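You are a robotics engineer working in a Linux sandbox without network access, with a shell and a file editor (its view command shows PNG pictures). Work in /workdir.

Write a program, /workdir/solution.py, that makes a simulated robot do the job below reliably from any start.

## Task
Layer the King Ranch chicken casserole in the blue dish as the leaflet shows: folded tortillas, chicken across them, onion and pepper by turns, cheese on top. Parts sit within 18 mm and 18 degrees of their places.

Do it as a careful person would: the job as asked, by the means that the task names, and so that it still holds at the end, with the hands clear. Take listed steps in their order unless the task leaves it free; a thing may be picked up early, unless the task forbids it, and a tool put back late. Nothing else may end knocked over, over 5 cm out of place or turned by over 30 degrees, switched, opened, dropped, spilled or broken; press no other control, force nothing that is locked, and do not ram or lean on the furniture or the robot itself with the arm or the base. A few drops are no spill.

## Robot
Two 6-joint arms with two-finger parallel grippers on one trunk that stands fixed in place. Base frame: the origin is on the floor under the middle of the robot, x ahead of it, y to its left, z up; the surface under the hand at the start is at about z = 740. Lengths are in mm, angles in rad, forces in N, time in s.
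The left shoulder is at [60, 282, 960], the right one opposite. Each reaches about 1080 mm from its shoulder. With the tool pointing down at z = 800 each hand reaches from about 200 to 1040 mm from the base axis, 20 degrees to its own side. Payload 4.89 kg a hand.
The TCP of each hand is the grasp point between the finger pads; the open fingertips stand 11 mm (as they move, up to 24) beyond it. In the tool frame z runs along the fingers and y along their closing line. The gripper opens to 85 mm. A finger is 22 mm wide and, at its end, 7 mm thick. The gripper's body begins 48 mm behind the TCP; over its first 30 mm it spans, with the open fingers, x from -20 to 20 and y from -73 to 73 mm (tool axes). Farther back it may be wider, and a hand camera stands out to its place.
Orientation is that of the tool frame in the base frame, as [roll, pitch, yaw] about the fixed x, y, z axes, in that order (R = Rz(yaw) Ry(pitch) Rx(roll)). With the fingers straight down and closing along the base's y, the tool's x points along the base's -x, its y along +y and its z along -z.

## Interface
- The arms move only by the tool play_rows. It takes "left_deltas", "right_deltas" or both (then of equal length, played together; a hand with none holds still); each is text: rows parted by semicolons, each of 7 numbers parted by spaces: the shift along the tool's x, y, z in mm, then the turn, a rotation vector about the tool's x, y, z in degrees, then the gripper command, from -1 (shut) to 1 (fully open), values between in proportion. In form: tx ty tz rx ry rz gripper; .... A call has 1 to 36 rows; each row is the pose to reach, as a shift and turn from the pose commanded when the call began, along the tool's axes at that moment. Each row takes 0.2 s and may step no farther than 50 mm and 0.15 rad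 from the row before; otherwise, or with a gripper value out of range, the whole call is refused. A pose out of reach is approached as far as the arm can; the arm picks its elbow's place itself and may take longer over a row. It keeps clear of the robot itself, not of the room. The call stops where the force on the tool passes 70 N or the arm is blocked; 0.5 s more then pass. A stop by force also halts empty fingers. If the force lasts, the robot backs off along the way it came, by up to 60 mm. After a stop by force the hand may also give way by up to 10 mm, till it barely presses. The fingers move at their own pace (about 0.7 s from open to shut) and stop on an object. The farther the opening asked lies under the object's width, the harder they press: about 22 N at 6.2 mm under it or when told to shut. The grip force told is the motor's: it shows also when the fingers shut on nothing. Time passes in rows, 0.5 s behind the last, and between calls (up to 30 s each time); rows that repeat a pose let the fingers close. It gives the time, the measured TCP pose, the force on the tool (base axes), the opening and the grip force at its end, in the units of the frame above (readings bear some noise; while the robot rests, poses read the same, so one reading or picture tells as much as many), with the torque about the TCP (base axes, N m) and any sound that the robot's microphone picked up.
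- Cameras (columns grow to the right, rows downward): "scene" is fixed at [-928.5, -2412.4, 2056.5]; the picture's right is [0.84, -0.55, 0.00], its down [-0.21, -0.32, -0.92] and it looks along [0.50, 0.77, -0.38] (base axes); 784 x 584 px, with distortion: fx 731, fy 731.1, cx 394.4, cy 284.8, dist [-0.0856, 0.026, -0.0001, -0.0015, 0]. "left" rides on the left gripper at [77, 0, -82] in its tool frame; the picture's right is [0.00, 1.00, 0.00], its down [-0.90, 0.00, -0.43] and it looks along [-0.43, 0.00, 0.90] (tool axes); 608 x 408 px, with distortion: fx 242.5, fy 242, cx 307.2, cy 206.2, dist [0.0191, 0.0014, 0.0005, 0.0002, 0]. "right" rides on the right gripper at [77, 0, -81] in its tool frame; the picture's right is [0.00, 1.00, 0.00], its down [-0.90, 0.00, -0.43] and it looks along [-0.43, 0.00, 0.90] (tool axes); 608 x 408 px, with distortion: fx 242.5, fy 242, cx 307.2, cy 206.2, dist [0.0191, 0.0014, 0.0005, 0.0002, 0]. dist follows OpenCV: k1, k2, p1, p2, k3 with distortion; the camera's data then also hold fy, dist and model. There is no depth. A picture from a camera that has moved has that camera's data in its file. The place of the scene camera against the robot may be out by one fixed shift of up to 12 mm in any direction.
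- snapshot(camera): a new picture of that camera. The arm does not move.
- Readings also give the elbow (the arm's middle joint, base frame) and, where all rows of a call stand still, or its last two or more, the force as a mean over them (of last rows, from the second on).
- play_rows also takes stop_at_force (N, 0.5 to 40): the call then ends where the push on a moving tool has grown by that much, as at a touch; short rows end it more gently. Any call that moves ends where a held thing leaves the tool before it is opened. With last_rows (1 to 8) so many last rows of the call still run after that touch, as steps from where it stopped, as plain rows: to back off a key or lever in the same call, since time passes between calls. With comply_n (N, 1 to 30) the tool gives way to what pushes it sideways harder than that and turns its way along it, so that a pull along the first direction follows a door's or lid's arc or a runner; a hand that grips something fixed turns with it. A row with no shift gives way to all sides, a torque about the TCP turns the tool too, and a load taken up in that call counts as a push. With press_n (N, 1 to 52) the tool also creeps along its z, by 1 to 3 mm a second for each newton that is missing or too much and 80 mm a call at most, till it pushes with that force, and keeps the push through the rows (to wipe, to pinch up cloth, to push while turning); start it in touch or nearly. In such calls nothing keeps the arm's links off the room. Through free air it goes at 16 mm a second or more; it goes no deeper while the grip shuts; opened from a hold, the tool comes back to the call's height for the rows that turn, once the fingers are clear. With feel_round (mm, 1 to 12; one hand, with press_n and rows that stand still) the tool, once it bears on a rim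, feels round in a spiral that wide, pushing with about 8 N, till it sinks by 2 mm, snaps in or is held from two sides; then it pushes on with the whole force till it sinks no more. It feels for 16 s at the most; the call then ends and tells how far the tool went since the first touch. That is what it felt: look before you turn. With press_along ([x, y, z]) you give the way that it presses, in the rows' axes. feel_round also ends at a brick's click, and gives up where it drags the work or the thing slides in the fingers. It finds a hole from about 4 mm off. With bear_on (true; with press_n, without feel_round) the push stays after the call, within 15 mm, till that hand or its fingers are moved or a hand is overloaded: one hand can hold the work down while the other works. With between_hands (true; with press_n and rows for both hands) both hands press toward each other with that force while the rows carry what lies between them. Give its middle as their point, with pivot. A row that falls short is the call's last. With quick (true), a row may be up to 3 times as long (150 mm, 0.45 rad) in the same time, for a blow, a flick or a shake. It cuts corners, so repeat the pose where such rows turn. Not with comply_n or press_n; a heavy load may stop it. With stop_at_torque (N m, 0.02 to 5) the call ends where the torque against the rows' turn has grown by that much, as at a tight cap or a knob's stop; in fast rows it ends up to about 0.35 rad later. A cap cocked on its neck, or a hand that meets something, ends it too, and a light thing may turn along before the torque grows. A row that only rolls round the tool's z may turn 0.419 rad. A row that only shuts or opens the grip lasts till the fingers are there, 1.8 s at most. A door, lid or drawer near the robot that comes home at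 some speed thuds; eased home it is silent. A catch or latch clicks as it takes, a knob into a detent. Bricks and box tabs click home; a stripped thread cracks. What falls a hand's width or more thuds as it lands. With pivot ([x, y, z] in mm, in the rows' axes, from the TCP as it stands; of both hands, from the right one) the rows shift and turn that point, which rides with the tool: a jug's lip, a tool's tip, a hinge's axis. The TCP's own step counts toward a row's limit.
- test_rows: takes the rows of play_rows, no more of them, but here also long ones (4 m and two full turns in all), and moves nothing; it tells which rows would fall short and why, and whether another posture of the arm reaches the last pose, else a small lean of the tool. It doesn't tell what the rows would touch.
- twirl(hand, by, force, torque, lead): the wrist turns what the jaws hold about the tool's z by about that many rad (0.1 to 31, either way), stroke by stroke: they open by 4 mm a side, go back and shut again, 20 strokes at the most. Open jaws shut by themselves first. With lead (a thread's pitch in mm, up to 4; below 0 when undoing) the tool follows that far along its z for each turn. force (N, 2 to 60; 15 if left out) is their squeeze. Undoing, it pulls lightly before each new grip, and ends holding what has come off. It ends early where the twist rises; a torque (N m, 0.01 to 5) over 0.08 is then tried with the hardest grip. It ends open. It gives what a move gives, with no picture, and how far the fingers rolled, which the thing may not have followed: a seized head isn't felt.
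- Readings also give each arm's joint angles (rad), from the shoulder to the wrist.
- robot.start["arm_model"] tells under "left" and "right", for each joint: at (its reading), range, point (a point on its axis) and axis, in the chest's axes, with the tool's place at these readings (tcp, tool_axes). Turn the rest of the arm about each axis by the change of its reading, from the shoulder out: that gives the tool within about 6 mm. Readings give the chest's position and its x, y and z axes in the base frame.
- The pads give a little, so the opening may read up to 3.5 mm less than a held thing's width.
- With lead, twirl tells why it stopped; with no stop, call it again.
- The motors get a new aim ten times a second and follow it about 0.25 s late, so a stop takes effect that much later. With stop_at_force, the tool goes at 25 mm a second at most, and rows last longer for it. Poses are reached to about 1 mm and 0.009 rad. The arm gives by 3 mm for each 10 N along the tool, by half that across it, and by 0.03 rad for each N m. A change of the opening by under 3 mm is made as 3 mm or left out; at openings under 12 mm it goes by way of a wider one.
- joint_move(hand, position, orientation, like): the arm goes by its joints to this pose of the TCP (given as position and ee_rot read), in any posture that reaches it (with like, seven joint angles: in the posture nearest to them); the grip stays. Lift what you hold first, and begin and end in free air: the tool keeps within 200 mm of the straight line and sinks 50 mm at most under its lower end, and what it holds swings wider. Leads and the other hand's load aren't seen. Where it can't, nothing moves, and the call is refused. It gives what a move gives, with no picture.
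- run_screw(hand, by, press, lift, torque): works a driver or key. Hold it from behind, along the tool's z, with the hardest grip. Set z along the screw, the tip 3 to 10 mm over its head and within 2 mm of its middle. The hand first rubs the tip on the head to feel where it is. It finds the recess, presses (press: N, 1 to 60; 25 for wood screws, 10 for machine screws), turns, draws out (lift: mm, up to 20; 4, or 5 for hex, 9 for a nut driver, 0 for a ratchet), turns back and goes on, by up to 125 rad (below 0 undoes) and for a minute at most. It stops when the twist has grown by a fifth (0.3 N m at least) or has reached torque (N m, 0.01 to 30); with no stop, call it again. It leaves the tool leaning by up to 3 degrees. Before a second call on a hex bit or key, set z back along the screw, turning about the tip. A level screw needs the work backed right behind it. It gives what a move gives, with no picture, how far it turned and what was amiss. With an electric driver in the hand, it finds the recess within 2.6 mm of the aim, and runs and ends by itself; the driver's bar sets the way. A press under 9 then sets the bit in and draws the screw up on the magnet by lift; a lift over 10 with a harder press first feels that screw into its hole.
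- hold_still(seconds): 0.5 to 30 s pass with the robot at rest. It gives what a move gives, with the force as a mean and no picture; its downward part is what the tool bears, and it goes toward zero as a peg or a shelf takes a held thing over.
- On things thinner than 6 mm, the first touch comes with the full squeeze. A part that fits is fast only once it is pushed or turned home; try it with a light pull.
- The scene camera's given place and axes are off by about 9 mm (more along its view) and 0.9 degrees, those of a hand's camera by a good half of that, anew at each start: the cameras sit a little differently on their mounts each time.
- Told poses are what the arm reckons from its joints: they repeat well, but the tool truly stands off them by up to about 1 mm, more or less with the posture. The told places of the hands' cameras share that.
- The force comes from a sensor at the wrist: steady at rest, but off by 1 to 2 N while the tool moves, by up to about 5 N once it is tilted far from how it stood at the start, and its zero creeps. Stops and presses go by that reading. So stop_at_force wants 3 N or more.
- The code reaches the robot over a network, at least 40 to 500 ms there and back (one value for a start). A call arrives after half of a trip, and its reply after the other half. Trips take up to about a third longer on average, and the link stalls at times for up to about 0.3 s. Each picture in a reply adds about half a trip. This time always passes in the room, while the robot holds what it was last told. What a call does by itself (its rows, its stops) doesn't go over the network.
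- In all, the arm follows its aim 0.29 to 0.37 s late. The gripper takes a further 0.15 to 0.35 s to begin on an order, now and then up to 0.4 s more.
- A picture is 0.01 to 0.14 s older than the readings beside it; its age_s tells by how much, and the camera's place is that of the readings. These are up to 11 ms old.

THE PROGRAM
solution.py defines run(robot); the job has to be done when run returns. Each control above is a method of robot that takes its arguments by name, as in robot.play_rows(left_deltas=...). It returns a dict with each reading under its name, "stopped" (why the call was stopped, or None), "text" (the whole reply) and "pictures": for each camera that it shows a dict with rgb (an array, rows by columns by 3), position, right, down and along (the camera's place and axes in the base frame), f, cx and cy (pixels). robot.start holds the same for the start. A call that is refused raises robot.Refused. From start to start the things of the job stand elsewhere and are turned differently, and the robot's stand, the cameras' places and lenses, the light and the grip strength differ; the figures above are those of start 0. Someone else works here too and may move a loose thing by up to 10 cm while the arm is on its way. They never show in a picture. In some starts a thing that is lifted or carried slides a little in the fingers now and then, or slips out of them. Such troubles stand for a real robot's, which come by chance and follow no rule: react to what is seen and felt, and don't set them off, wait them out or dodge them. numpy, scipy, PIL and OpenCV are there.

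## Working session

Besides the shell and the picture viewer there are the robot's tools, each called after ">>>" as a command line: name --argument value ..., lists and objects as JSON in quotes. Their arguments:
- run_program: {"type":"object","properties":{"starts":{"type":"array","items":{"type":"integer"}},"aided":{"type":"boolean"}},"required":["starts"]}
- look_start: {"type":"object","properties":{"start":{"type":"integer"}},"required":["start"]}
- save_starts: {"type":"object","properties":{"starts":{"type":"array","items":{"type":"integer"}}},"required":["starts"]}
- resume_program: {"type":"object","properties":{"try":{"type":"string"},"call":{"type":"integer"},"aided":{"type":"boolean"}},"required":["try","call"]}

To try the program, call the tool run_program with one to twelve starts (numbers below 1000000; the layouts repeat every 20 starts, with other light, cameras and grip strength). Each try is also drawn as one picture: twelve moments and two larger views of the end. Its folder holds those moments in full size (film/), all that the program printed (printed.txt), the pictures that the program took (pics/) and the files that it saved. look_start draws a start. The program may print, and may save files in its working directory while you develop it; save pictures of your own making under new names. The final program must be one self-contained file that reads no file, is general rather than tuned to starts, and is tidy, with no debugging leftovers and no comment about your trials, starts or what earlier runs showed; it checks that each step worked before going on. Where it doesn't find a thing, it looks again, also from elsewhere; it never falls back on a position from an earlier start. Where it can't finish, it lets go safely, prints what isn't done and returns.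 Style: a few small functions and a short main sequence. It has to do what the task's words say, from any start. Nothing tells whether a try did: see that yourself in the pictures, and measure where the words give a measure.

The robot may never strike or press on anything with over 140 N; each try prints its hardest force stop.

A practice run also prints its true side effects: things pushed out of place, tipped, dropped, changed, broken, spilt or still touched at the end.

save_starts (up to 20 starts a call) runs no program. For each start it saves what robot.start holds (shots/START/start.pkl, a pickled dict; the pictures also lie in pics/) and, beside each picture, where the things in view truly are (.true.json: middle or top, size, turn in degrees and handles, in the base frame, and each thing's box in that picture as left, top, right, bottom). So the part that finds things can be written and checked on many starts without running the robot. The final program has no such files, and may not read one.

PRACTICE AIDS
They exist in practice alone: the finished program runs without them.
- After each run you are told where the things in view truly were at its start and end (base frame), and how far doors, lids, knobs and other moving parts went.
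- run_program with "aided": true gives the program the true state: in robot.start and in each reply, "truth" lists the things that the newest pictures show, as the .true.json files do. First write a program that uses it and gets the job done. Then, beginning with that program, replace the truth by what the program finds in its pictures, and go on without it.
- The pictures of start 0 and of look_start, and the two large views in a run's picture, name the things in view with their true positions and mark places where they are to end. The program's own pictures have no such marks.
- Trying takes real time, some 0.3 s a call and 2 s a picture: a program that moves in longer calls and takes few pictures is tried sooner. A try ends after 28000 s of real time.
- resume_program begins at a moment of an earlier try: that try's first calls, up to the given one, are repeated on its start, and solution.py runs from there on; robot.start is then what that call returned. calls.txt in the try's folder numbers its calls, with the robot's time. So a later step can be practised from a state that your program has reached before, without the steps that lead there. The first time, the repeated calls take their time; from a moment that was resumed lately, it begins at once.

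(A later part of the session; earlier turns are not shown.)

```bash
cd /workdir/dev; cat p1*.py p2*.py p3*.py
```

```text
"""Layer the King Ranch chicken casserole in the blue dish, as the leaflet shows."""
from collections import namedtuple
from functools import lru_cache
from itertools import product

import cv2
import numpy as np
from scipy.ndimage import gaussian_filter1d
from scipy.spatial import cKDTree
from scipy.spatial.transform import Rotation

TABLE = 740.0
DOWN = np.diag([-1.0, 1.0, -1.0, 1.0])


# ---------------------------------------------------------------- geometry

@lru_cache(maxsize=1024)
def turned(*angles):
    return Rotation.from_euler("ZYX", angles, degrees=True).as_matrix()


def pose(at=(0, 0, 0), yaw=0.0, pitch=0.0, roll=0.0):
    """A 4 x 4 pose from a position and turns in degrees about z, y and x."""
    matrix = np.eye(4)
    matrix[:3, :3], matrix[:3, 3] = turned(float(yaw), float(pitch), float(roll)), at
    return matrix


def twist(step):
    """A 4 x 4 pose from a shift (mm) and a rotation vector (degrees)."""
    matrix = pose(step[:3])
    matrix[:3, :3] = Rotation.from_rotvec(step[3:], degrees=True).as_matrix()
    return matrix


def untwist(matrix):
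    return np.r_[matrix[:3, 3], Rotation.from_matrix(matrix[:3, :3]).as_rotvec(degrees=True)]


def carry(matrix, points):
    return points @ matrix[:3, :3].T + matrix[:3, 3]


def wrap(degrees):
    return (degrees + 180) % 360 - 180


def heading(vector):
    return np.degrees(np.arctan2(vector[1], vector[0]))


def unit(vectors):
    return vectors / np.maximum(np.linalg.norm(vectors, axis=-1, keepdims=True), 1e-9)


def tilt(matrix):
    return np.degrees(np.arccos(min(1.0, abs(matrix[2, 2]))))


def arc(radius, first, last, centre=(0, 0), count=24):
    angles = np.radians(np.linspace(first, last, count))
    return np.c_[np.cos(angles), np.sin(angles)] * radius + centre


def rounded(length, width, radius=0.5):
    x, y = length / 2 - radius, width / 2 - radius
    corners = ((x, y), (-x, y), (-x, -y), (x, -y))
    return np.vstack([arc(radius, 90 * i, 90 * i + 90, c, 6) for i, c in enumerate(corners)])


def resample(corners, step):
    """Evenly spaced points round a closed polygon."""
    ring = np.vstack([corners, corners[:1]])
    run = np.r_[0, np.cumsum(np.linalg.norm(np.diff(ring, axis=0), axis=1))]
    at = np.linspace(0, run[-1], int(run[-1] / step), endpoint=False)
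    return np.c_[np.interp(at, run, ring[:, 0]), np.interp(at, run, ring[:, 1])]


def outward(outline):
    """The normals of an anticlockwise outline."""
    along = unit(np.roll(outline, -1, 0) - np.roll(outline, 1, 0))
    return np.c_[along[:, 1], -along[:, 0]]


# ---------------------------------------------------------------- shapes

class Shape:
    """An outline in the x-y plane, extruded along z about its middle.

    profile lists the boxes (z, half length, lowest y, highest y) that the outline is scaled into
    for a body with rounded sides. tint weighs the logarithms of red, green and blue into a channel
    in which the body is brighter than what lies round it.
    """

    def __init__(self, corners, height, tint=None, profile=None, hole=None):
        self.outline, self.height, self.tint = resample(corners, 2.0), height, tint
        (x, y), (half, high), low = self.outline.T, self.outline.max(0), self.outline[:, 1].min()
        levels = np.linspace(-height / 2, height / 2, 4)
        self.rings = np.array([np.c_[x * length / half, np.interp(y, (low, high), span), np.full(len(x), z)]
                               for z, length, *span in profile or [(z, half, low, high) for z in levels]])
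        self.hull = np.vstack([np.insert(self.outline[::2], 2, z, 1) for z in levels])
        self.extent = np.abs(self.hull).max(0)
        self.origin = corners.min(0) - 30
        inside = np.zeros(np.ceil(np.ptp(corners, axis=0) * 2 + 120).astype(int)[::-1], np.uint8)
        polygons = [np.rint((p - self.origin) * 2).astype(np.int32) for p in (corners, hole) if p is not None]
        cv2.fillPoly(inside, polygons, 1)
        self.field = (cv2.distanceTransform(1 - inside, cv2.DIST_L2, 5)
                      - cv2.distanceTransform(inside, cv2.DIST_L2, 5)) / 2

    def gap(self, points):
        """The distance of points from the body, negative inside and 30 mm at the most."""
        cells = np.rint((points[..., :2] - self.origin) * 2).astype(int)
        cells = np.clip(cells, 0, np.array(self.field.shape[::-1]) - 1)
        side, face = self.field[cells[..., 1], cells[..., 0]], np.abs(points[..., 2]) - self.height / 2
        outside = np.hypot(np.maximum(side, 0), np.maximum(face, 0))
        return np.minimum(outside + np.minimum(np.maximum(side, face), 0), 30)


class Food(Shape):
    """A kind of part.

    Its shades are the logarithms of its green and its blue over its red, less the sauce's. Its seats are
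    where the jaws can take it: (a pose with y across the part, the width there, how poor a hold it is).
    The jaws close by pinch under that width, which gives a gentle grip of about 10 N.
    """

    def __init__(self, name, shades, pinch, seats, *args, **kwargs):
        super().__init__(*args, **kwargs)
        self.name, self.shades, self.pinch, self.seats = name, np.atleast_2d(shades), pinch, seats


class Solid:
    """A shape at a pose."""

    def __init__(self, shape, at):
        self.shape, self.pose = shape, at

    @property
    def centre(self):
        return self.pose[:3, 3]

    def hull(self):
        return carry(self.pose, self.shape.hull)

    def gap(self, points):
        return self.shape.gap((points - self.centre) @ self.pose[:3, :3])

    def plan_gap(self, points):
        """The distance of points from the body as seen from above."""
        return self.gap(points * (1, 1, 0) + (0, 0, self.centre[2]))


def standing(part):
    """Whether a part stands on its long edge."""
    return abs(part.pose[2, 1]) > 0.8


def gap(points, solids):
    """The distance of each point from the table or the nearest of the solids."""
    nearest = np.minimum(points[..., 2] - TABLE, 30.0)
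    for solid in solids:
        local = (points - solid.centre) @ solid.pose[:3, :3]
        near = (np.abs(local) < solid.shape.extent + 15).all(-1)
        if near.any():
            nearest[near] = np.minimum(nearest[near], solid.shape.gap(local[near]))
    return nearest


def oval(length, width, power):
    circle = arc(1, 0, 360, count=61)[:-1]
    return np.sign(circle) * np.abs(circle) ** (2 / power) * (length / 2, width / 2)


def seats(width, shifts, yaw=0, poorness=0):
    return [(pose(yaw=yaw) @ pose((x, 0, 0)), width, poorness + abs(x) / 6) for x in shifts]


# Each food has its length along x; onion and pepper bulge toward -y, a tortilla's flap opens to +y.
PEPPER_OUTLINE = np.vstack([arc(74, 230, 310, (0, 61.5)), arc(65, 310, 230, (0, 61.5))])
PEPPER_SEATS = [(pose((0, 61.5, 0), turn) @ pose((0, -69.5, 0)), 9, abs(turn) / 8)
                for turn in (0, 12, -12, 24, -24, 34, -34)]
TORTILLA = Food("tortilla", (0.12, 0.16), 5.5, seats(50, (0, 15, -15, 30, -30, 44, -44)),
                np.vstack([arc(70.5, -21, 21), arc(70.5, 159, 201)]), 14, tint=(-3.0, 3.25, 0),
                profile=[(-6.2, 70.4, -23, 25.3), (-1.7, 67.7, -25.1, 25.1), (2, 62.5, -23.6, 22.5)])
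CHICKEN = Food("chicken", (0.01, 0.0), 4.6, seats(45, (0, 10, -10, 20, -20)),
               oval(114.5, 46.4, 2.8), 18, tint=(2.4, -1.5, 0),
               profile=[(-8, 56.3, -22, 22), (-3, 57.3, -23.2, 23.2), (3, 57.3, -23.2, 23.2), (8, 54.3, -21, 21)])
ONION = Food("onion", (0.19, 0.42), 4, seats(44, (0, 6, -6)), arc(44, 180, 360, (0, 22)), 14, tint=(-2.0, 1.9, 0.4))
GREEN_PEPPER = Food("green pepper", (0.45, 0.07), 2, PEPPER_SEATS, PEPPER_OUTLINE, 14, tint=(-1.2, 1.5, -0.3))
RED_PEPPER = Food("red pepper", (-0.73, -0.6), 2, PEPPER_SEATS, PEPPER_OUTLINE, 14, tint=(1.2, -1.2, 0))
CHEESE = Food("cheese", [(-0.17, -0.7), (-0.06, -0.32)], 3,
              seats(50, (0, 13, -13, 26, -26)) + seats(76, (0, 12, -12), 90, 2),
              rounded(76, 50), 10, tint=(0.9, 0.1, -0.8))
PEPPERS = (GREEN_PEPPER, RED_PEPPER)
LOPSIDED = (ONION, *PEPPERS)
FOODS = (TORTILLA, CHICKEN, ONION, *PEPPERS, CHEESE)

DISH = Shape(rounded(186, 286, 22), 72, tint=(-0.7, 0, 0.7), hole=rounded(166, 266, 12),
             profile=[(-36, 90, -140, 140), (-30, 93, -143, 143), (31, 93, -143, 143), (35, 91, -141, 141)])
SAUCE = Shape(rounded(166, 266, 12), 8, tint=(0.7, 0, -0.7), profile=[(4, 83, -133, 133)])
HANDLE = Shape(rounded(80, 26), 12)
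BOARD = Shape(rounded(360, 820, 10), 14, tint=(1.5, -2.5, 0))
LEAFLET = Shape(rounded(297, 420), 80, tint=(-1, 0, 1.1), profile=[(40, 148.5, -210, 210)])
RIM = TABLE + BOARD.height + DISH.height

# The leaflet's layers: the height of the layer's underside over the dish's foot, and each
# part's x, y and turn about the dish's middle. Places next to a wall come first.
RECIPE = (
    (8, [(TORTILLA, 0, y, 0) for y in (96, -96, 32, -32)]),
    (22, [(CHICKEN, x, y, 90) for y in (62, -62) for x in (34, -34)]),
    (40, [(ONION, 0, 98, 0), (GREEN_PEPPER, 0, 49, 0), (ONION, 0, -98, 0), (RED_PEPPER, 0, -49, 0), (ONION, 0, 0, 0)]),
    (54, [(CHEESE, 0, y, 90) for y in (88, -88, 0)]),
)

FLANK = np.array([[0, 0, 1, 0], [1, 0, 0, 0], [0, 1, 0, 0], [0, 0, 0, 1.0]])
CAMERA_AT = np.array([77.0, 0.0, -82.0])
HOUSING = np.vstack([np.insert(resample(rounded(166, 90), 10) + (22, 0), 2, z, 1) for z in (-74, -110, -160)]
                    + [np.insert(arc(70, 0, 345), 2, z, 1) for z in (-200, -250, -300)])


def fingertip(opening):
    """How far the fingertips stand beyond the TCP: they swing on 57.5 mm links."""
    return np.sqrt(57.5 ** 2 - (opening / 2 - 5.5) ** 2) - 33


@lru_cache(maxsize=None)
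def fingers(opening):
    """The pads and their linkages in the tool frame, for a whole number of millimetres."""
    root = (opening / 2, fingertip(opening))
    pad = np.array([(0, 0), (0, -38), (12, -38), (12, -6.5), (7, -6), (7, 0)]) + root
    link = np.array([(0, -38), (-3, -46), (0, 0), (0, 0), (0, 0), (32, -52), (27, -44), (13, -38)]) + root
    link[2:5] = (5, -72), (5, -90), (67, root[1] - 95)
    shapes = Shape(pad, 22), Shape(link, 36)
    return [Solid(shape, pose(yaw=yaw) @ FLANK) for shape in shapes for yaw in (0, 180)]


@lru_cache(maxsize=None)
def hand(opening):
    """Points on the outside of the hand, in the tool frame."""
    corners = [(x, side * (opening / 2 + y), fingertip(opening) - z) for x in (-11, 0, 11) for side in (1, -1)
               for y, z in ((0, 0), (7, 0), (12, 6.5))]
    points = np.vstack([finger.hull() for finger in fingers(opening)])
    return np.vstack([corners, points[(np.abs(points[:, 1]) > opening / 2 + 2) | (points[:, 2] > 0)], HOUSING])


# ---------------------------------------------------------------- seeing

class View:
    """A hand camera's picture, with the pose of the camera and the pixels that the hand hides."""

    def __init__(self, picture, tool, opening, correction, cast, bias=0):
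        self.picture, self.cast = picture, cast
        self.told = pose(np.subtract(picture["position"], bias))
        self.told[:3, :3] = Rotation.from_matrix(
            np.c_[picture["right"], picture["down"], picture["along"]]).as_matrix()
        self.pose = self.told @ correction
        self.log = np.log(cv2.GaussianBlur(picture["rgb"].astype(np.float32), (0, 0), 0.8) + 10)
        hidden = np.zeros(self.log.shape[:2], np.uint8)
        for finger in fingers(round(opening)):
            hidden |= self.silhouette(finger.shape, tool @ finger.pose)[0]
        hidden[-45:] = 1
        self.clear = 1 - cv2.dilate(hidden, np.ones((15, 15), np.uint8), borderValue=1)

    def project(self, points, camera=None):
        camera = self.pose if camera is None else camera
        local = (points - camera[:3, 3]) @ camera[:3, :3]
        x, y = np.moveaxis(np.clip(local[..., :2] / np.maximum(local[..., 2:], 1), -4, 4), -1, 0)
        lens, square = self.picture, x * x + y * y
        k1, k2, p1, p2, k3 = lens["dist"]
        scale = 1 + square * (k1 + square * (k2 + square * k3))
        return np.stack([lens["cx"] + lens["f"] * (x * scale + 2 * p1 * x * y + p2 * (square + 2 * x * x)),
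                         lens["cy"] + lens["fy"] * (y * scale + 2 * p2 * x * y + p1 * (square + 2 * y * y))], -1)

    def shows(self, point):
        local = (point - self.pose[:3, 3]) @ self.pose[:3, :3]
        return 60 < local[2] < 600 and sample(self.clear, self.project(point)[None, None]).any()

    def colour(self, solid):
        """The solid's green and blue over its red, as logarithms; None where glare hides them."""
        inside = self.log[(self.silhouette(solid.shape, solid.pose)[0] & self.clear) > 0]
        unclipped = inside[inside.max(1) < np.log(258)]
        if len(unclipped) <= len(inside) * 0.4:
            return None
        return np.median(unclipped[:, 1:] - unclipped[:, :1], 0) - self.cast

    def channel(self, shape, pixels):
        """The pixels in the shape's tint, and what to take off them so that a food stands out from the blue dish."""
        logs = sample(self.log, pixels)
        blue = np.maximum(logs[..., 2] - logs[..., 0] - np.float32(self.cast[1] + 0.65), 0)
        return logs @ np.float32(shape.tint), 5 * blue * (shape in FOODS)

    def silhouette(self, shape, at):
        """The mask that the shape covers, and the pixels of its skin."""
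        rings = self.project(carry(at, shape.rings))
        mask = np.zeros(self.log.shape[:2], np.uint8)
        for share in np.linspace(0, len(rings) - 1, 5 * len(rings) - 4):
            lower, weight = int(share), share % 1
            ring = rings[lower] * (1 - weight) + rings[min(lower + 1, len(rings) - 1)] * weight
            cv2.fillPoly(mask, [np.rint(ring * 8).astype(np.int32)], 1, shift=3)
        return cv2.morphologyEx(mask, cv2.MORPH_CLOSE, np.ones((3, 3), np.uint8)), rings.reshape(-1, 2)


def sample(image, pixels):
    pixels = pixels.astype(np.float32)
    return cv2.remap(image, pixels[..., 0], pixels[..., 1], cv2.INTER_LINEAR, borderMode=cv2.BORDER_REPLICATE)


def in_sight(points, eye, solids):
    """Which points can be seen from the eye past the solids."""
    rays = points[:, None] + unit(eye - points)[:, None] * np.arange(6, 120, 4)[:, None]
    return gap(rays, solids).min(1) > 0.5


class Edges:
    """Where a view shows the edges that a solid's silhouette should have, within reach (mm)."""

    def __init__(self, view, solid, reach, blockers):
        mask, pixels = view.silhouette(solid.shape, solid.pose)
        contours = cv2.findContours(mask, cv2.RETR_EXTERNAL, cv2.CHAIN_APPROX_NONE)[0]
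        contour = max(contours, key=len)[::-1, 0].astype(float) if contours else np.zeros((1, 2))
        normals = outward(gaussian_filter1d(contour, 2, axis=0, mode="wrap"))[::3]
        nearest = cKDTree(pixels).query(contour[::3] + normals)[1]
        per_mm = view.picture["f"] / max((solid.centre - view.pose[:3, 3]) @ view.pose[:3, 2], 60)
        span = int(reach * per_mm) + 3
        steps = np.arange(-span, span + 1)
        lines = pixels[nearest, None] + normals[:, None] * steps[:, None]
        channel, blue = view.channel(solid.shape, lines)
        channel = gaussian_filter1d(channel - blue * (blue[:, span + 3, None] > 0), 0.7, axis=0, mode="wrap")
        clear = sample(view.clear, lines)
        fall = -gaussian_filter1d(channel, 1.0, axis=1, order=1, mode="nearest") * clear
        likely = np.maximum(fall, 0) * np.exp(-2 * (steps / span) ** 2)
        near_peak = np.abs(steps - steps[likely.argmax(1), None]) <= 2
        weights = np.maximum(fall, 1e-6) ** 3 * near_peak
        shift = (weights * steps).sum(1) / weights.sum(1)
        anchors = solid.shape.rings.reshape(-1, 3)[nearest]
        seen = (clear[:, span] > 0) & (sample(view.clear, contour[None, ::3])[0] > 0)
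        seen &= in_sight(carry(solid.pose, anchors), view.pose[:3, 3], blockers)
        self.view, self.share, self.grain = view, seen.mean() * (len(contour) > 30), max(1, per_mm / 1.3)
        self.anchors, self.normals = anchors[seen], normals[seen]
        self.found = (pixels[nearest] + normals * shift[:, None])[seen]
        self.strength = np.clip((fall * near_peak).max(1) / 0.04, 0, 1)[seen]

    def misfit(self, at, camera=None):
        return ((self.view.project(carry(at, self.anchors), camera) - self.found) * self.normals).sum(1) / self.grain


def solve(misfit, weights, values, slack, scale):
    """Robust least squares for values that are expected to lie within about slack of zero."""
    first = misfit(values)
    slopes = np.array([(misfit(values + 0.1 * step) - first) / 0.1 for step in np.eye(len(values))]).T
    prior, change = np.diag(4 / np.square(slack)), np.zeros(len(values))
    for softness in (3, 2, 1, 1):
        trust = weights / (scale ** 2 + ((first + slopes @ change) / softness) ** 2) / 4
        change = -np.linalg.solve((slopes.T * trust) @ slopes + prior, slopes.T @ (trust * first) + prior @ values)
    return values + change


def fit(solid, views, blockers, slack, reaches=(12, 9, 6, 5, 4, 3, 3)):
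    """The solid moved onto its edges in the views, and the share of its outline that agrees."""
    def moved(values):
        return solid.pose @ twist(values[:6])

    def misfit(values):
        at = moved(values)
        return np.concatenate([e.misfit(at) for e in edges]) + values[6]

    values = np.zeros(7)
    for reach in reaches:
        edges = [Edges(view, Solid(solid.shape, moved(values)), reach, blockers) for view in views]
        strength = np.concatenate([e.strength for e in edges])
        stiff = np.r_[1, 1, 1, 0.05, 0.05, 1, 1] if reach > 5 else 1
        values = solve(misfit, strength, values, np.r_[slack, 0.5] * stiff, 0.3 + reach / 4)
    agreement = (strength / (1 + (misfit(values) / 1.8) ** 4)).sum() / max(len(strength), 1)
    return Solid(solid.shape, moved(values)), agreement * min(1, max(e.share for e in edges) / 0.5)


def furniture(dish):
    """The dish's wall, sauce and handles, and the board that it stands on."""
    parts = ((DISH, (0, 0, 36)), (SAUCE, (0, 0, 4)), (HANDLE, (0, 153, 60)), (HANDLE, (0, -153, 60)),
             (BOARD, (70, 0, -7)))
    return [Solid(shape, dish @ pose(at)) for shape, at in parts]


def calibrate(views, dish):
    """Fit the dish's place and the error of the camera's mount together to views of the dish."""
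    def placed(values):
        return dish @ pose((*values[:2], 0), values[2])

    def misfit(values):
        solids, correction = furniture(placed(values)), twist(values[3:9])
        return np.concatenate([e.misfit(solids[i].pose, e.view.told @ correction) + values[9 + i]
                               for i, e in edges])

    values = np.zeros(11)
    for reach in (20, 20, 14, 9, 6, 4, 3, 2):
        wall, sauce, *rest = furniture(placed(values))
        for view in views:
            view.pose = view.told @ twist(values[3:9])
        edges = [(i, Edges(view, solid, reach, blockers)) for view in views
                 for i, (solid, blockers) in enumerate(((wall, rest[:2]), (sauce, [wall])))]
        strength = np.concatenate([e.strength for _, e in edges])
        values = solve(misfit, strength, values, np.r_[30, 30, 10, 7, 7, 12, 0.8, 0.8, 0.8, 1, 1], 0.3 + reach / 4)
    return placed(values), twist(values[3:9]), np.mean(np.abs(misfit(values)) < 1.6)
```

```bash
cd /workdir/dev; cat p4*.py p5*.py
```

```text
# ---------------------------------------------------------------- finding

CELL = 3.0
SCAN_HEIGHT = 9
SURE, PLAUSIBLE = 0.72, 0.58
FLAT, FREE, UPRIGHT = (20, 20, 1, 1, 1, 20), (20, 20, 15, 40, 25, 20), (20, 20, 20, 10, 20, 25)


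@lru_cache(maxsize=None)
def template(shape, yaw, roll):
    """The slopes that the shape's outline leaves in a plan view; rolled on edge it looks about half as wide."""
    outline = shape.outline * (1, 0.55 if roll else 1) @ pose(yaw=yaw)[:2, :2].T
    half = int(np.hypot(*shape.extent[:2]) / CELL) + 1
    slopes = np.zeros((2 * half + 1, 2 * half + 1, 2), np.float32)
    np.add.at(slopes, tuple(np.rint(outline / CELL).astype(int).T + half), -outward(outline) / len(outline))
    return slopes


def scan(view, shapes, low, high, hidden=(), roll=0):
    """Rough poses (score, solid) of the shapes in a box, seen in a plan view at the box's floor."""
    grid = np.stack(np.meshgrid(*(np.arange(low[i], high[i], CELL) for i in (0, 1)), low[2], indexing="ij"), -1)
    grid = grid[:, :, 0]
    pixels, clear = view.project(grid), view.clear.copy()
    for solid in hidden:
        clear &= 1 - view.silhouette(solid.shape, solid.pose)[0]
    valid = (sample(clear, pixels) > 0) & (np.linalg.norm(grid - view.pose[:3, 3], axis=-1) < 650)
    if valid.sum() < 100:
        return []
    window = np.ix_(*(np.arange(at.min(), at.max() + 1) for at in np.nonzero(valid)))
    guesses = []
    for shape in shapes:
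        plan = cv2.GaussianBlur(np.subtract(*view.channel(shape, pixels[window])), (0, 0), 0.9)
        slopes = np.stack(np.gradient(plan), -1)
        slopes *= valid[window][..., None] / np.sqrt((slopes ** 2).sum(-1, keepdims=True) + 0.06 ** 2)
        half = len(template(shape, 0, roll)) // 2
        slopes = np.pad(slopes, ((half, half), (half, half), (0, 0)))
        yaws = range(0, 360 if shape in LOPSIDED else 180, 10)
        scores = np.array([cv2.matchTemplate(slopes, template(shape, yaw, roll), cv2.TM_CCORR) for yaw in yaws])
        best = scores.max(0)
        for i, j in np.argwhere((best > 0.4) & (best == cv2.dilate(best, np.ones((15, 15))))):
            at = pose(grid[window][i, j], yaws[scores[:, i, j].argmax()], roll=roll)
            guesses.append((best[i, j], Solid(shape, at)))
    return sorted(guesses, key=lambda guess: -guess[0])


def leanings(shape, wall, floor):
    """The poses in which the shape, with its foot at the floor's height, leans on the dish's outer or inner wall."""
    side, stances = 1 if wall.shape is DISH else -1, []
    for lean, spin in product((35, 50, 65, 80), range(0, 360 if shape in LOPSIDED else 180, 15)):
        turn = pose(pitch=lean) @ pose(yaw=spin)
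        x, _, z = carry(turn, shape.hull).T
        stances.append(pose((-x[z - z.min() < RIM - floor].min(), 0, floor - z.min())) @ turn)
    foot = resample(carry(wall.pose, np.insert(wall.shape.outline, 2, 0, 1))[:, :2], 9)
    spots = np.array([pose((*at, 0), heading(side * normal)) for at, normal in zip(foot, outward(foot))])
    return (spots[:, None] @ np.array(stances)).reshape(-1, 4, 4)


def scan_wall(views, shape, wall, floor):
    """The few poses against a wall of the dish in which the shape's outline stands out best in the views."""
    poses, outline = leanings(shape, wall, floor), resample(shape.outline - 3 * outward(shape.outline), 12)
    points, scores = outline @ poses[:, :3, :2].transpose(0, 2, 1) + poses[:, None, :3, 3], []
    for view in views:
        pixels, rays = view.project(points), view.pose[:3, 3] - poses[:, :3, 3]
        per_mm = np.sign((rays * poses[:, :3, 2]).sum(1)) * view.picture["f"] / np.linalg.norm(rays, axis=1)
        normals = unit(np.roll(pixels, -1, 1) - np.roll(pixels, 1, 1))[..., ::-1] * (-1, 1) * per_mm[:, None, None]
        beyond = pixels + normals * (shape.height / 2 + 5)
        inner, outer = (np.subtract(*view.channel(shape, at)) for at in (pixels, beyond))
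        scores.append((np.tanh(3 * (inner - outer)) * sample(view.clear, pixels) * sample(view.clear, beyond)).mean(1))
    best, guesses = np.sort(scores, 0)[-2:].mean(0), []
    while len(guesses) < 8 and best.max() > 0.62:
        guesses.append(Solid(shape, poses[best.argmax()]))
        distances = np.linalg.norm(poses[:, :3, 3] - guesses[-1].centre, axis=1)
        best[best.argmax()] = 0
        best[distances < 30] -= 0.04
    return guesses


def colour_match(view, solid):
    """1 where the picture has the food's colour inside its outline, falling toward 0 for others."""
    colour = view.colour(solid)
    if colour is None:
        return 0.0 if solid.shape in PEPPERS else 0.95
    spread = np.array([0.03, 0.1]) + 0.2 * np.abs(solid.shape.shades)
    return np.exp(-max(0, np.linalg.norm((colour - solid.shape.shades) / spread, axis=1).min() - 1.3) ** 2 / 4)


def flap_outward(part, views):
    """The tortilla turned so that the curved edge of its flap lies toward +y."""
    def crease(at):
        lines = np.stack([arc(radius, 35, 145, (0, -50), 40) for radius in np.arange(64, 78)], 1)
        total = 0
        for view in views:
            pixels = view.project(carry(at, np.insert(lines, 2, 5, 2)))
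            bend = gaussian_filter1d(sample(view.log, pixels).mean(2), 1.2, axis=1, order=2)[:, 3:-3]
            total += (np.abs(gaussian_filter1d(bend, 1.5, axis=0)).max(1) * sample(view.clear, pixels).min(1)).sum()
        return total

    part.pose = max((part.pose, part.pose @ pose(yaw=180)), key=crease)
    return part


def postures(guess, eye, board):
    """The ways in which a guessed part may lie, the likeliest first: (pose, slack of the fit)."""
    def at_height(z):
        at = guess.pose.copy()
        at[:3, 3] += (guess.centre - eye) * (z - guess.centre[2]) / (guess.centre[2] - eye[2])
        return at

    if standing(guess):
        return [(guess.pose @ pose(roll=roll), UPRIGHT) for roll in (0, 180)]
    floor = guess.centre[2] - SCAN_HEIGHT if board.plan_gap(guess.centre) < 0 else TABLE
    ways = [(at_height(floor + guess.shape.height / 2), slack) for slack in (FLAT, FREE)]
    edge = board.plan_gap(guess.centre + np.insert(arc(10, 0, 345), 2, 0, 1))
    if abs(edge.mean()) < 29:
        downhill, leaning = pose(yaw=15 * edge.argmax()), at_height(TABLE + 17)
        leaning[:3, :3] = (downhill @ pose(pitch=22) @ downhill.T @ leaning)[:3, :3]
        ways.append((leaning, FREE))
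    if guess.shape in PEPPERS:
        ways += [(at_height(floor + 12) @ pose(roll=roll), UPRIGHT) for roll in (90, -90)]
    return ways + [(at_height(floor + 18) @ pose(pitch=pitch, roll=roll), FREE)
                   for pitch, roll in ((24, 0), (-24, 0), (0, 28), (0, -28))]


def refine(shape, starts, views, fixed, neighbours=()):
    """How sure the best fit from these starts is, and the part as fitted."""
    board, blockers, fits = fixed[4], [fixed[0], *neighbours], []
    for at, slack in starts:
        part, sure = fit(Solid(shape, at), views, blockers, slack)
        if 0.5 < sure and tilt(part.pose) > 12:
            part, sure = fit(part, views, blockers, slack, (5, 5, 4, 3))
        sunk = np.maximum(-gap(part.hull(), fixed) - (2 if fixed[1].plan_gap(part.centre) < 0 else 4), 0)
        part.pose[2, 3] += sunk.max()
        doubt = 0.02 * sunk.max() + 0.2 * sunk.mean() + 0.001 * min(tilt(part.pose), 20)
        fits.append((sure - doubt + 0.03 * (slack is FLAT), part))
        sure, part = max(fits, key=lambda entry: entry[0])
        if sure > (0.99, 0.95, 0.85)[min(len(fits), 3) - 1] + 0.1 * (shape in PEPPERS and len(fits) in (3, 4)):
            break
        if sure < 0.25 and shape not in PEPPERS:
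            break
    if standing(part) and (part.centre - board.centre) / BOARD.extent ** 2 @ part.pose[:3, 2] < 0:
        part.pose = part.pose @ pose(pitch=180)
    return sure * max(colour_match(view, part) for view in views), part


def overlap(one, other):
    """Whether two solids take up much the same room."""
    outlines = [cv2.convexHull(np.float32(part.hull()[:, :2])) for part in (one, other)]
    return cv2.intersectConvexConvex(*outlines)[0] > 0.55 * min(map(cv2.contourArea, outlines))


def stacked(one, other):
    """Whether one of two parts rests on the other."""
    lower, upper = sorted((one, other), key=lambda part: part.centre[2])
    return upper.centre[2] > lower.centre[2] + 8 and -6 < lower.gap(upper.hull()).min() < 3


def supported(part, fixed, parts):
    """Whether there is anything for the part to rest on."""
    return gap(part.hull(), fixed + [other for other in parts if other.centre[2] < part.centre[2] - 5]).min() < 15


def clash(one, other):
    """Whether one part would have to pass through the other."""
    core = np.insert(one.shape.outline - 4 * outward(one.shape.outline), 2, 0, 1)
    return np.mean(other.gap(carry(one.pose, core)) < -2) > 0.1


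def choose(fitted, expected):
    """The fits that can be believed together; a long outline counts for more, and less is asked of an expected part."""
    parts = []
    for sure, part in sorted(fitted, key=lambda entry: -entry[0] - len(entry[1].shape.outline) / 1500):
        rivals = [other for other in parts if overlap(part, other)]
        instead = not rivals and any(part.shape is other.shape and overlap(part, other) for other in expected)
        possible = all(stacked(part, other) for other in rivals) and not any(clash(part, other) for other in parts)
        if possible and sure > (PLAUSIBLE if instead or part in expected else SURE):
            parts.append(part)
    return parts


def find(views, boxes, known, hints, fixed, favour):
    """The parts that the views show in the boxes or near known or hinted poses; favour gives foods a head start."""
    fitted, expected, tried = [], [], []
    for hint in hints:
        seeing = [view for view in views if view.shows(hint.centre)]
        if seeing:
            sure, part = refine(hint.shape, [(hint.pose, FREE)], seeing, fixed)
            fitted.append((sure - 0.07, part))
    for old in known:
        seeing = [view for view in views if view.shows(old.centre)]
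        inside = fixed[1].plan_gap(old.centre) < 0
        laid = inside and tilt(old.pose) < 4
        if seeing:
            starts = [(old.pose, slack) for slack in ((FLAT,) if laid else (FLAT, FREE))]
            sure, part = refine(old.shape, starts, seeing, fixed, [other for other in known if other is not old])
            fitted.append((sure + 0.1 * laid, part))
            if inside and sure + 0.1 * laid > PLAUSIBLE:
                expected.append(part)
    guesses = [(score * colour_match(view, guess) ** 0.5, guess, view)
               for view, box in product(views, boxes) for score, guess in scan(view, *box)]
    for score, guess, view in sorted(guesses, key=lambda entry: -entry[0]):
        repeat = sum(guess.shape is old.shape and standing(guess) == standing(old)
                     and np.linalg.norm(guess.centre - old.centre) < 15 for old in tried)
        taken = any(sure > 0.85 + favour.get(guess.shape, 0) and overlap(guess, part) for sure, part in fitted)
        if score > 0.55 and repeat < 2 and not taken:
            tried.append(guess)
            seeing = [other for other in views if other is view or other.shows(guess.centre)]
            fitted.append(refine(guess.shape, postures(guess, view.pose[:3, 3], fixed[4]), seeing, fixed))
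    parts = choose([(sure + favour.get(part.shape, 0), part) for sure, part in fitted], expected)
    return [flap_outward(part, views) if part.shape is TORTILLA else part for part in parts]


def find_load(view, tool, load):
    """The held part in the tool's frame, moved to where the view shows it if it has slid along the pads."""
    def slid(shift):
        return Solid(load.shape, pose((shift, 0, 0)) @ load.pose)

    def agreement(shift):
        part, sure = fit(Solid(load.shape, tool @ slid(shift).pose), [view], [], (0.7,) * 6, (4, 3))
        return sure * colour_match(view, part)

    shifts = np.arange(-45, 46, 3)
    scores = np.array([agreement(shift) for shift in shifts])
    clearly = scores.max() > max(0.5, scores[np.abs(shifts) <= 3].max() + 0.08)
    return slid(shifts[scores.argmax()]) if clearly and not standing(load) else load


def fit_dish(dish, views):
    """The dish's wall as the views show it, starting from a rough pose of the dish, and how sure that is."""
    wall, _, *handles, _ = furniture(dish)
    return fit(wall, views, handles, (30, 30, 0.1, 0.1, 0.1, 10), (20, 14, 9, 6, 4, 3))


def find_leaflet(views, dish):
    """The leaflet that leans behind the board."""
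    guesses = [dish @ pose((275, y, -12), pitch=-60) @ pose((148.5, 0, -40)) for y in range(-140, 141, 70)]
    fits = [fit(Solid(LEAFLET, at), views, [], (30, 60, 20, 5, 0.1, 5), (60, 45, 30, 15, 8, 5, 5, 4)) for at in guesses]
    return max(fits, key=lambda result: result[1])[0]


# ---------------------------------------------------------------- moving

CRUISE = TABLE + 102
WIDE = 85


class Stuck(Exception):
    """The job cannot go on."""


def lean_and_yaw(tool):
    """A tool's turn, split into its lean from straight down (a rotation vector) and its yaw."""
    axis = np.cross((0, 0, -1), tool[:3, 2])
    lean = unit(axis) * np.degrees(np.arctan2(np.linalg.norm(axis), -tool[2, 2]))
    return lean, heading((twist(np.r_[0, 0, 0, -lean]) @ tool @ DOWN)[:3, 0])


def line(start, goal, step=40.0):
    """Poses from start to goal, short enough apart for a row each."""
    move = untwist(np.linalg.inv(start) @ goal)
    count = int(max(np.linalg.norm(move[:3]) / step, np.linalg.norm(move[3:]) / 7)) + 1
    return [start @ twist(move * i / count) for i in range(1, count + 1)]


class Arm:
    """One arm with its gripper and its camera."""

    def __init__(self, robot, side):
        self.robot, self.side, self.sign = robot, side, 1 if side == "left" else -1
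        self.base = np.add(robot.start["chest position"], (60, 420 * self.sign, 0))
        self.rest = pose(self.base + (290, -30 * self.sign, 110)) @ DOWN
        self.correction, self.cast, self.bias = np.eye(4), np.zeros(2), np.zeros(3)
        self.wall, self.asked, self.load = np.inf, WIDE, None
        self.read(robot.start)

    def read(self, reply):
        self.pose = pose(reply[f"{self.side}_position"] - self.bias, *np.degrees(reply[f"{self.side}_ee_rot"][::-1]))
        self.opening, self.squeeze = reply[f"{self.side}_gripper_width"], reply[f"{self.side}_gripper_force"]

    def posture(self, tool):
        """Where the forearm ends, seen from the arm's base, the arm's bearing, and the wrist's roll."""
        centre = carry(tool, np.array([0, 0, -242.0])) - self.base
        bearing = np.arctan2(centre[1], centre[0]) + self.sign * np.arcsin(133.5 / max(np.hypot(*centre[:2]), 134))
        normal = np.array([-np.sin(bearing), np.cos(bearing), 0])
        link = unit(np.cross(tool[:3, 2], normal))
        roll = np.degrees(np.arctan2(link @ tool[:3, 1], -link @ tool[:3, 0]))
        return centre - 100 * link + 133.5 * self.sign * normal, np.degrees(bearing), roll

    def reaches(self, tool):
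        end, _, roll = self.posture(tool)
        leftmost = max(end[1] + self.base[1], carry(tool, np.array([0, 0, -290.0]))[1])
        return (np.linalg.norm(end) < 808 and np.hypot(*end[:2]) > 110 and abs(roll) < 163
                and leftmost < self.wall - 82 and end[2] + self.base[2] > CRUISE + 10)

    def gets_to(self, tool):
        """Whether the arm reaches a pose, and also the ways up from it, straight and along the fingers."""
        return all(map(self.reaches, (tool, pose((0, 0, 80)) @ tool, pose((0, 0, 50)) @ tool @ pose((0, 0, -40)))))

    def play(self, poses, **options):
        """Go through the poses; False if the arm was stopped on the way."""
        for first in range(0, len(poses), 36):
            here = np.linalg.inv(self.pose)
            rows = ";".join(" ".join(f"{value:.3f}" for value in (*untwist(here @ at), self.asked / 42.5 - 1))
                            for at in poses[first:first + 36])
            reply = self.robot.play_rows(**{f"{self.side}_deltas": rows}, **options)
            self.read(reply)
            if reply["stopped"]:
                return False
        return True

    def grip(self, opening):
        self.asked = min(opening, WIDE)
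        if not self.play([self.pose] * 2):
            self.play([self.pose] * 6)

    def holds(self, force=1.2):
        return self.squeeze > force and self.opening > self.asked + 0.3

    def raised(self, tool):
        """The pose straight above this one at which the hand passes over the dish, even if its load droops."""
        lowest = carry(tool, hand(50))[:, 2].min()
        if self.load:
            off_centre = np.linalg.norm(tool[:2, :3] @ (self.load.centre - (0, 0, fingertip(50))))
            lowest = min(lowest, carry(tool, self.load.hull())[:, 2].min() - 1.5 * off_centre)
        return pose((0, 0, max(0, CRUISE - lowest))) @ tool

    def travel(self, goal):
        """Go up, across and down to the goal, turning the way that the wrist allows."""
        ends = np.array([np.r_[at[:3, 3], *lean_and_yaw(at)] for at in (self.raised(self.pose), self.raised(goal))])
        for end, at in zip(ends, (self.pose, goal)):
            _, bearing, roll = self.posture(at)
            end[6] = bearing - roll + wrap(end[6] - bearing + roll)
        change = ends[1] - ends[0]
        count = int(max(np.linalg.norm(change[:3]) / 42, (np.linalg.norm(change[3:6]) + abs(change[6])) / 7)) + 1
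        across = [self.raised(twist(at[:6]) @ pose(yaw=at[6]) @ DOWN) for at in np.linspace(*ends, count + 1)]
        poses = line(self.pose, across[0]) + across + line(across[-1], goal) + [goal]
        return self.play(poses) and np.linalg.norm(self.pose[:3, 3] - goal[:3, 3]) < 12

    def ease(self, goal, slow=18.0, step=2.0):
        """Go straight to the goal, the last stretch slowly, stopping at a touch; tells how far short it ended."""
        way = goal[:3, 3] - self.pose[:3, 3]
        near = pose(-unit(way) * min(slow, np.linalg.norm(way))) @ goal
        if not self.play(line(self.pose, near, 30) + line(near, goal, step) + [goal], stop_at_force=4):
            self.play([pose(-unit(way) * 1.5) @ self.pose] * 2)
        return np.linalg.norm(goal[:3, 3] - self.pose[:3, 3])

    def let_go(self, opening):
        """Open the jaws, back out along the fingers and rise."""
        self.grip(opening)
        self.load = None
        back = self.pose @ pose((0, 0, -28 - tilt(self.pose) / 4))
        self.play(line(self.pose, back, 7) + line(back, self.raised(back)))

    def set_down(self):
        """Empty the hand: a load that is still held is lowered until it touches, and let go."""
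        if self.load and self.holds():
            height = carry(self.pose, self.load.hull())[:, 2].min() - TABLE
            self.ease(pose((0, 0, -height)) @ self.pose, slow=height)
            self.let_go(self.opening + 8)
        self.load = None

    def snapshot(self):
        picture = self.robot.snapshot(camera=self.side)["pictures"][self.side]
        return View(picture, self.pose, min(self.opening, WIDE), self.correction, self.cast, self.bias)

    def look(self, point, stations):
        """Views of a point from camera stations (x, y, z from the point, yaw), leaning where reach is short."""
        views = []
        for *offset, yaw in stations:
            tools = [pose(point, pitch=pitch, roll=roll) @ pose(offset) @ pose(yaw=yaw) @ DOWN @ pose(-CAMERA_AT)
                     for pitch, roll in ((0, 0), (-10, 0), (0, 10), (-20, 0), (-10, 10), (-30, 0), (0, 20), (-20, 20))]
            tool = next((tool for tool in map(self.raised, tools) if self.reaches(tool)), None)
            if tool is not None:
                self.asked = WIDE
                self.travel(tool)
                views.append(self.snapshot())
        return views
```

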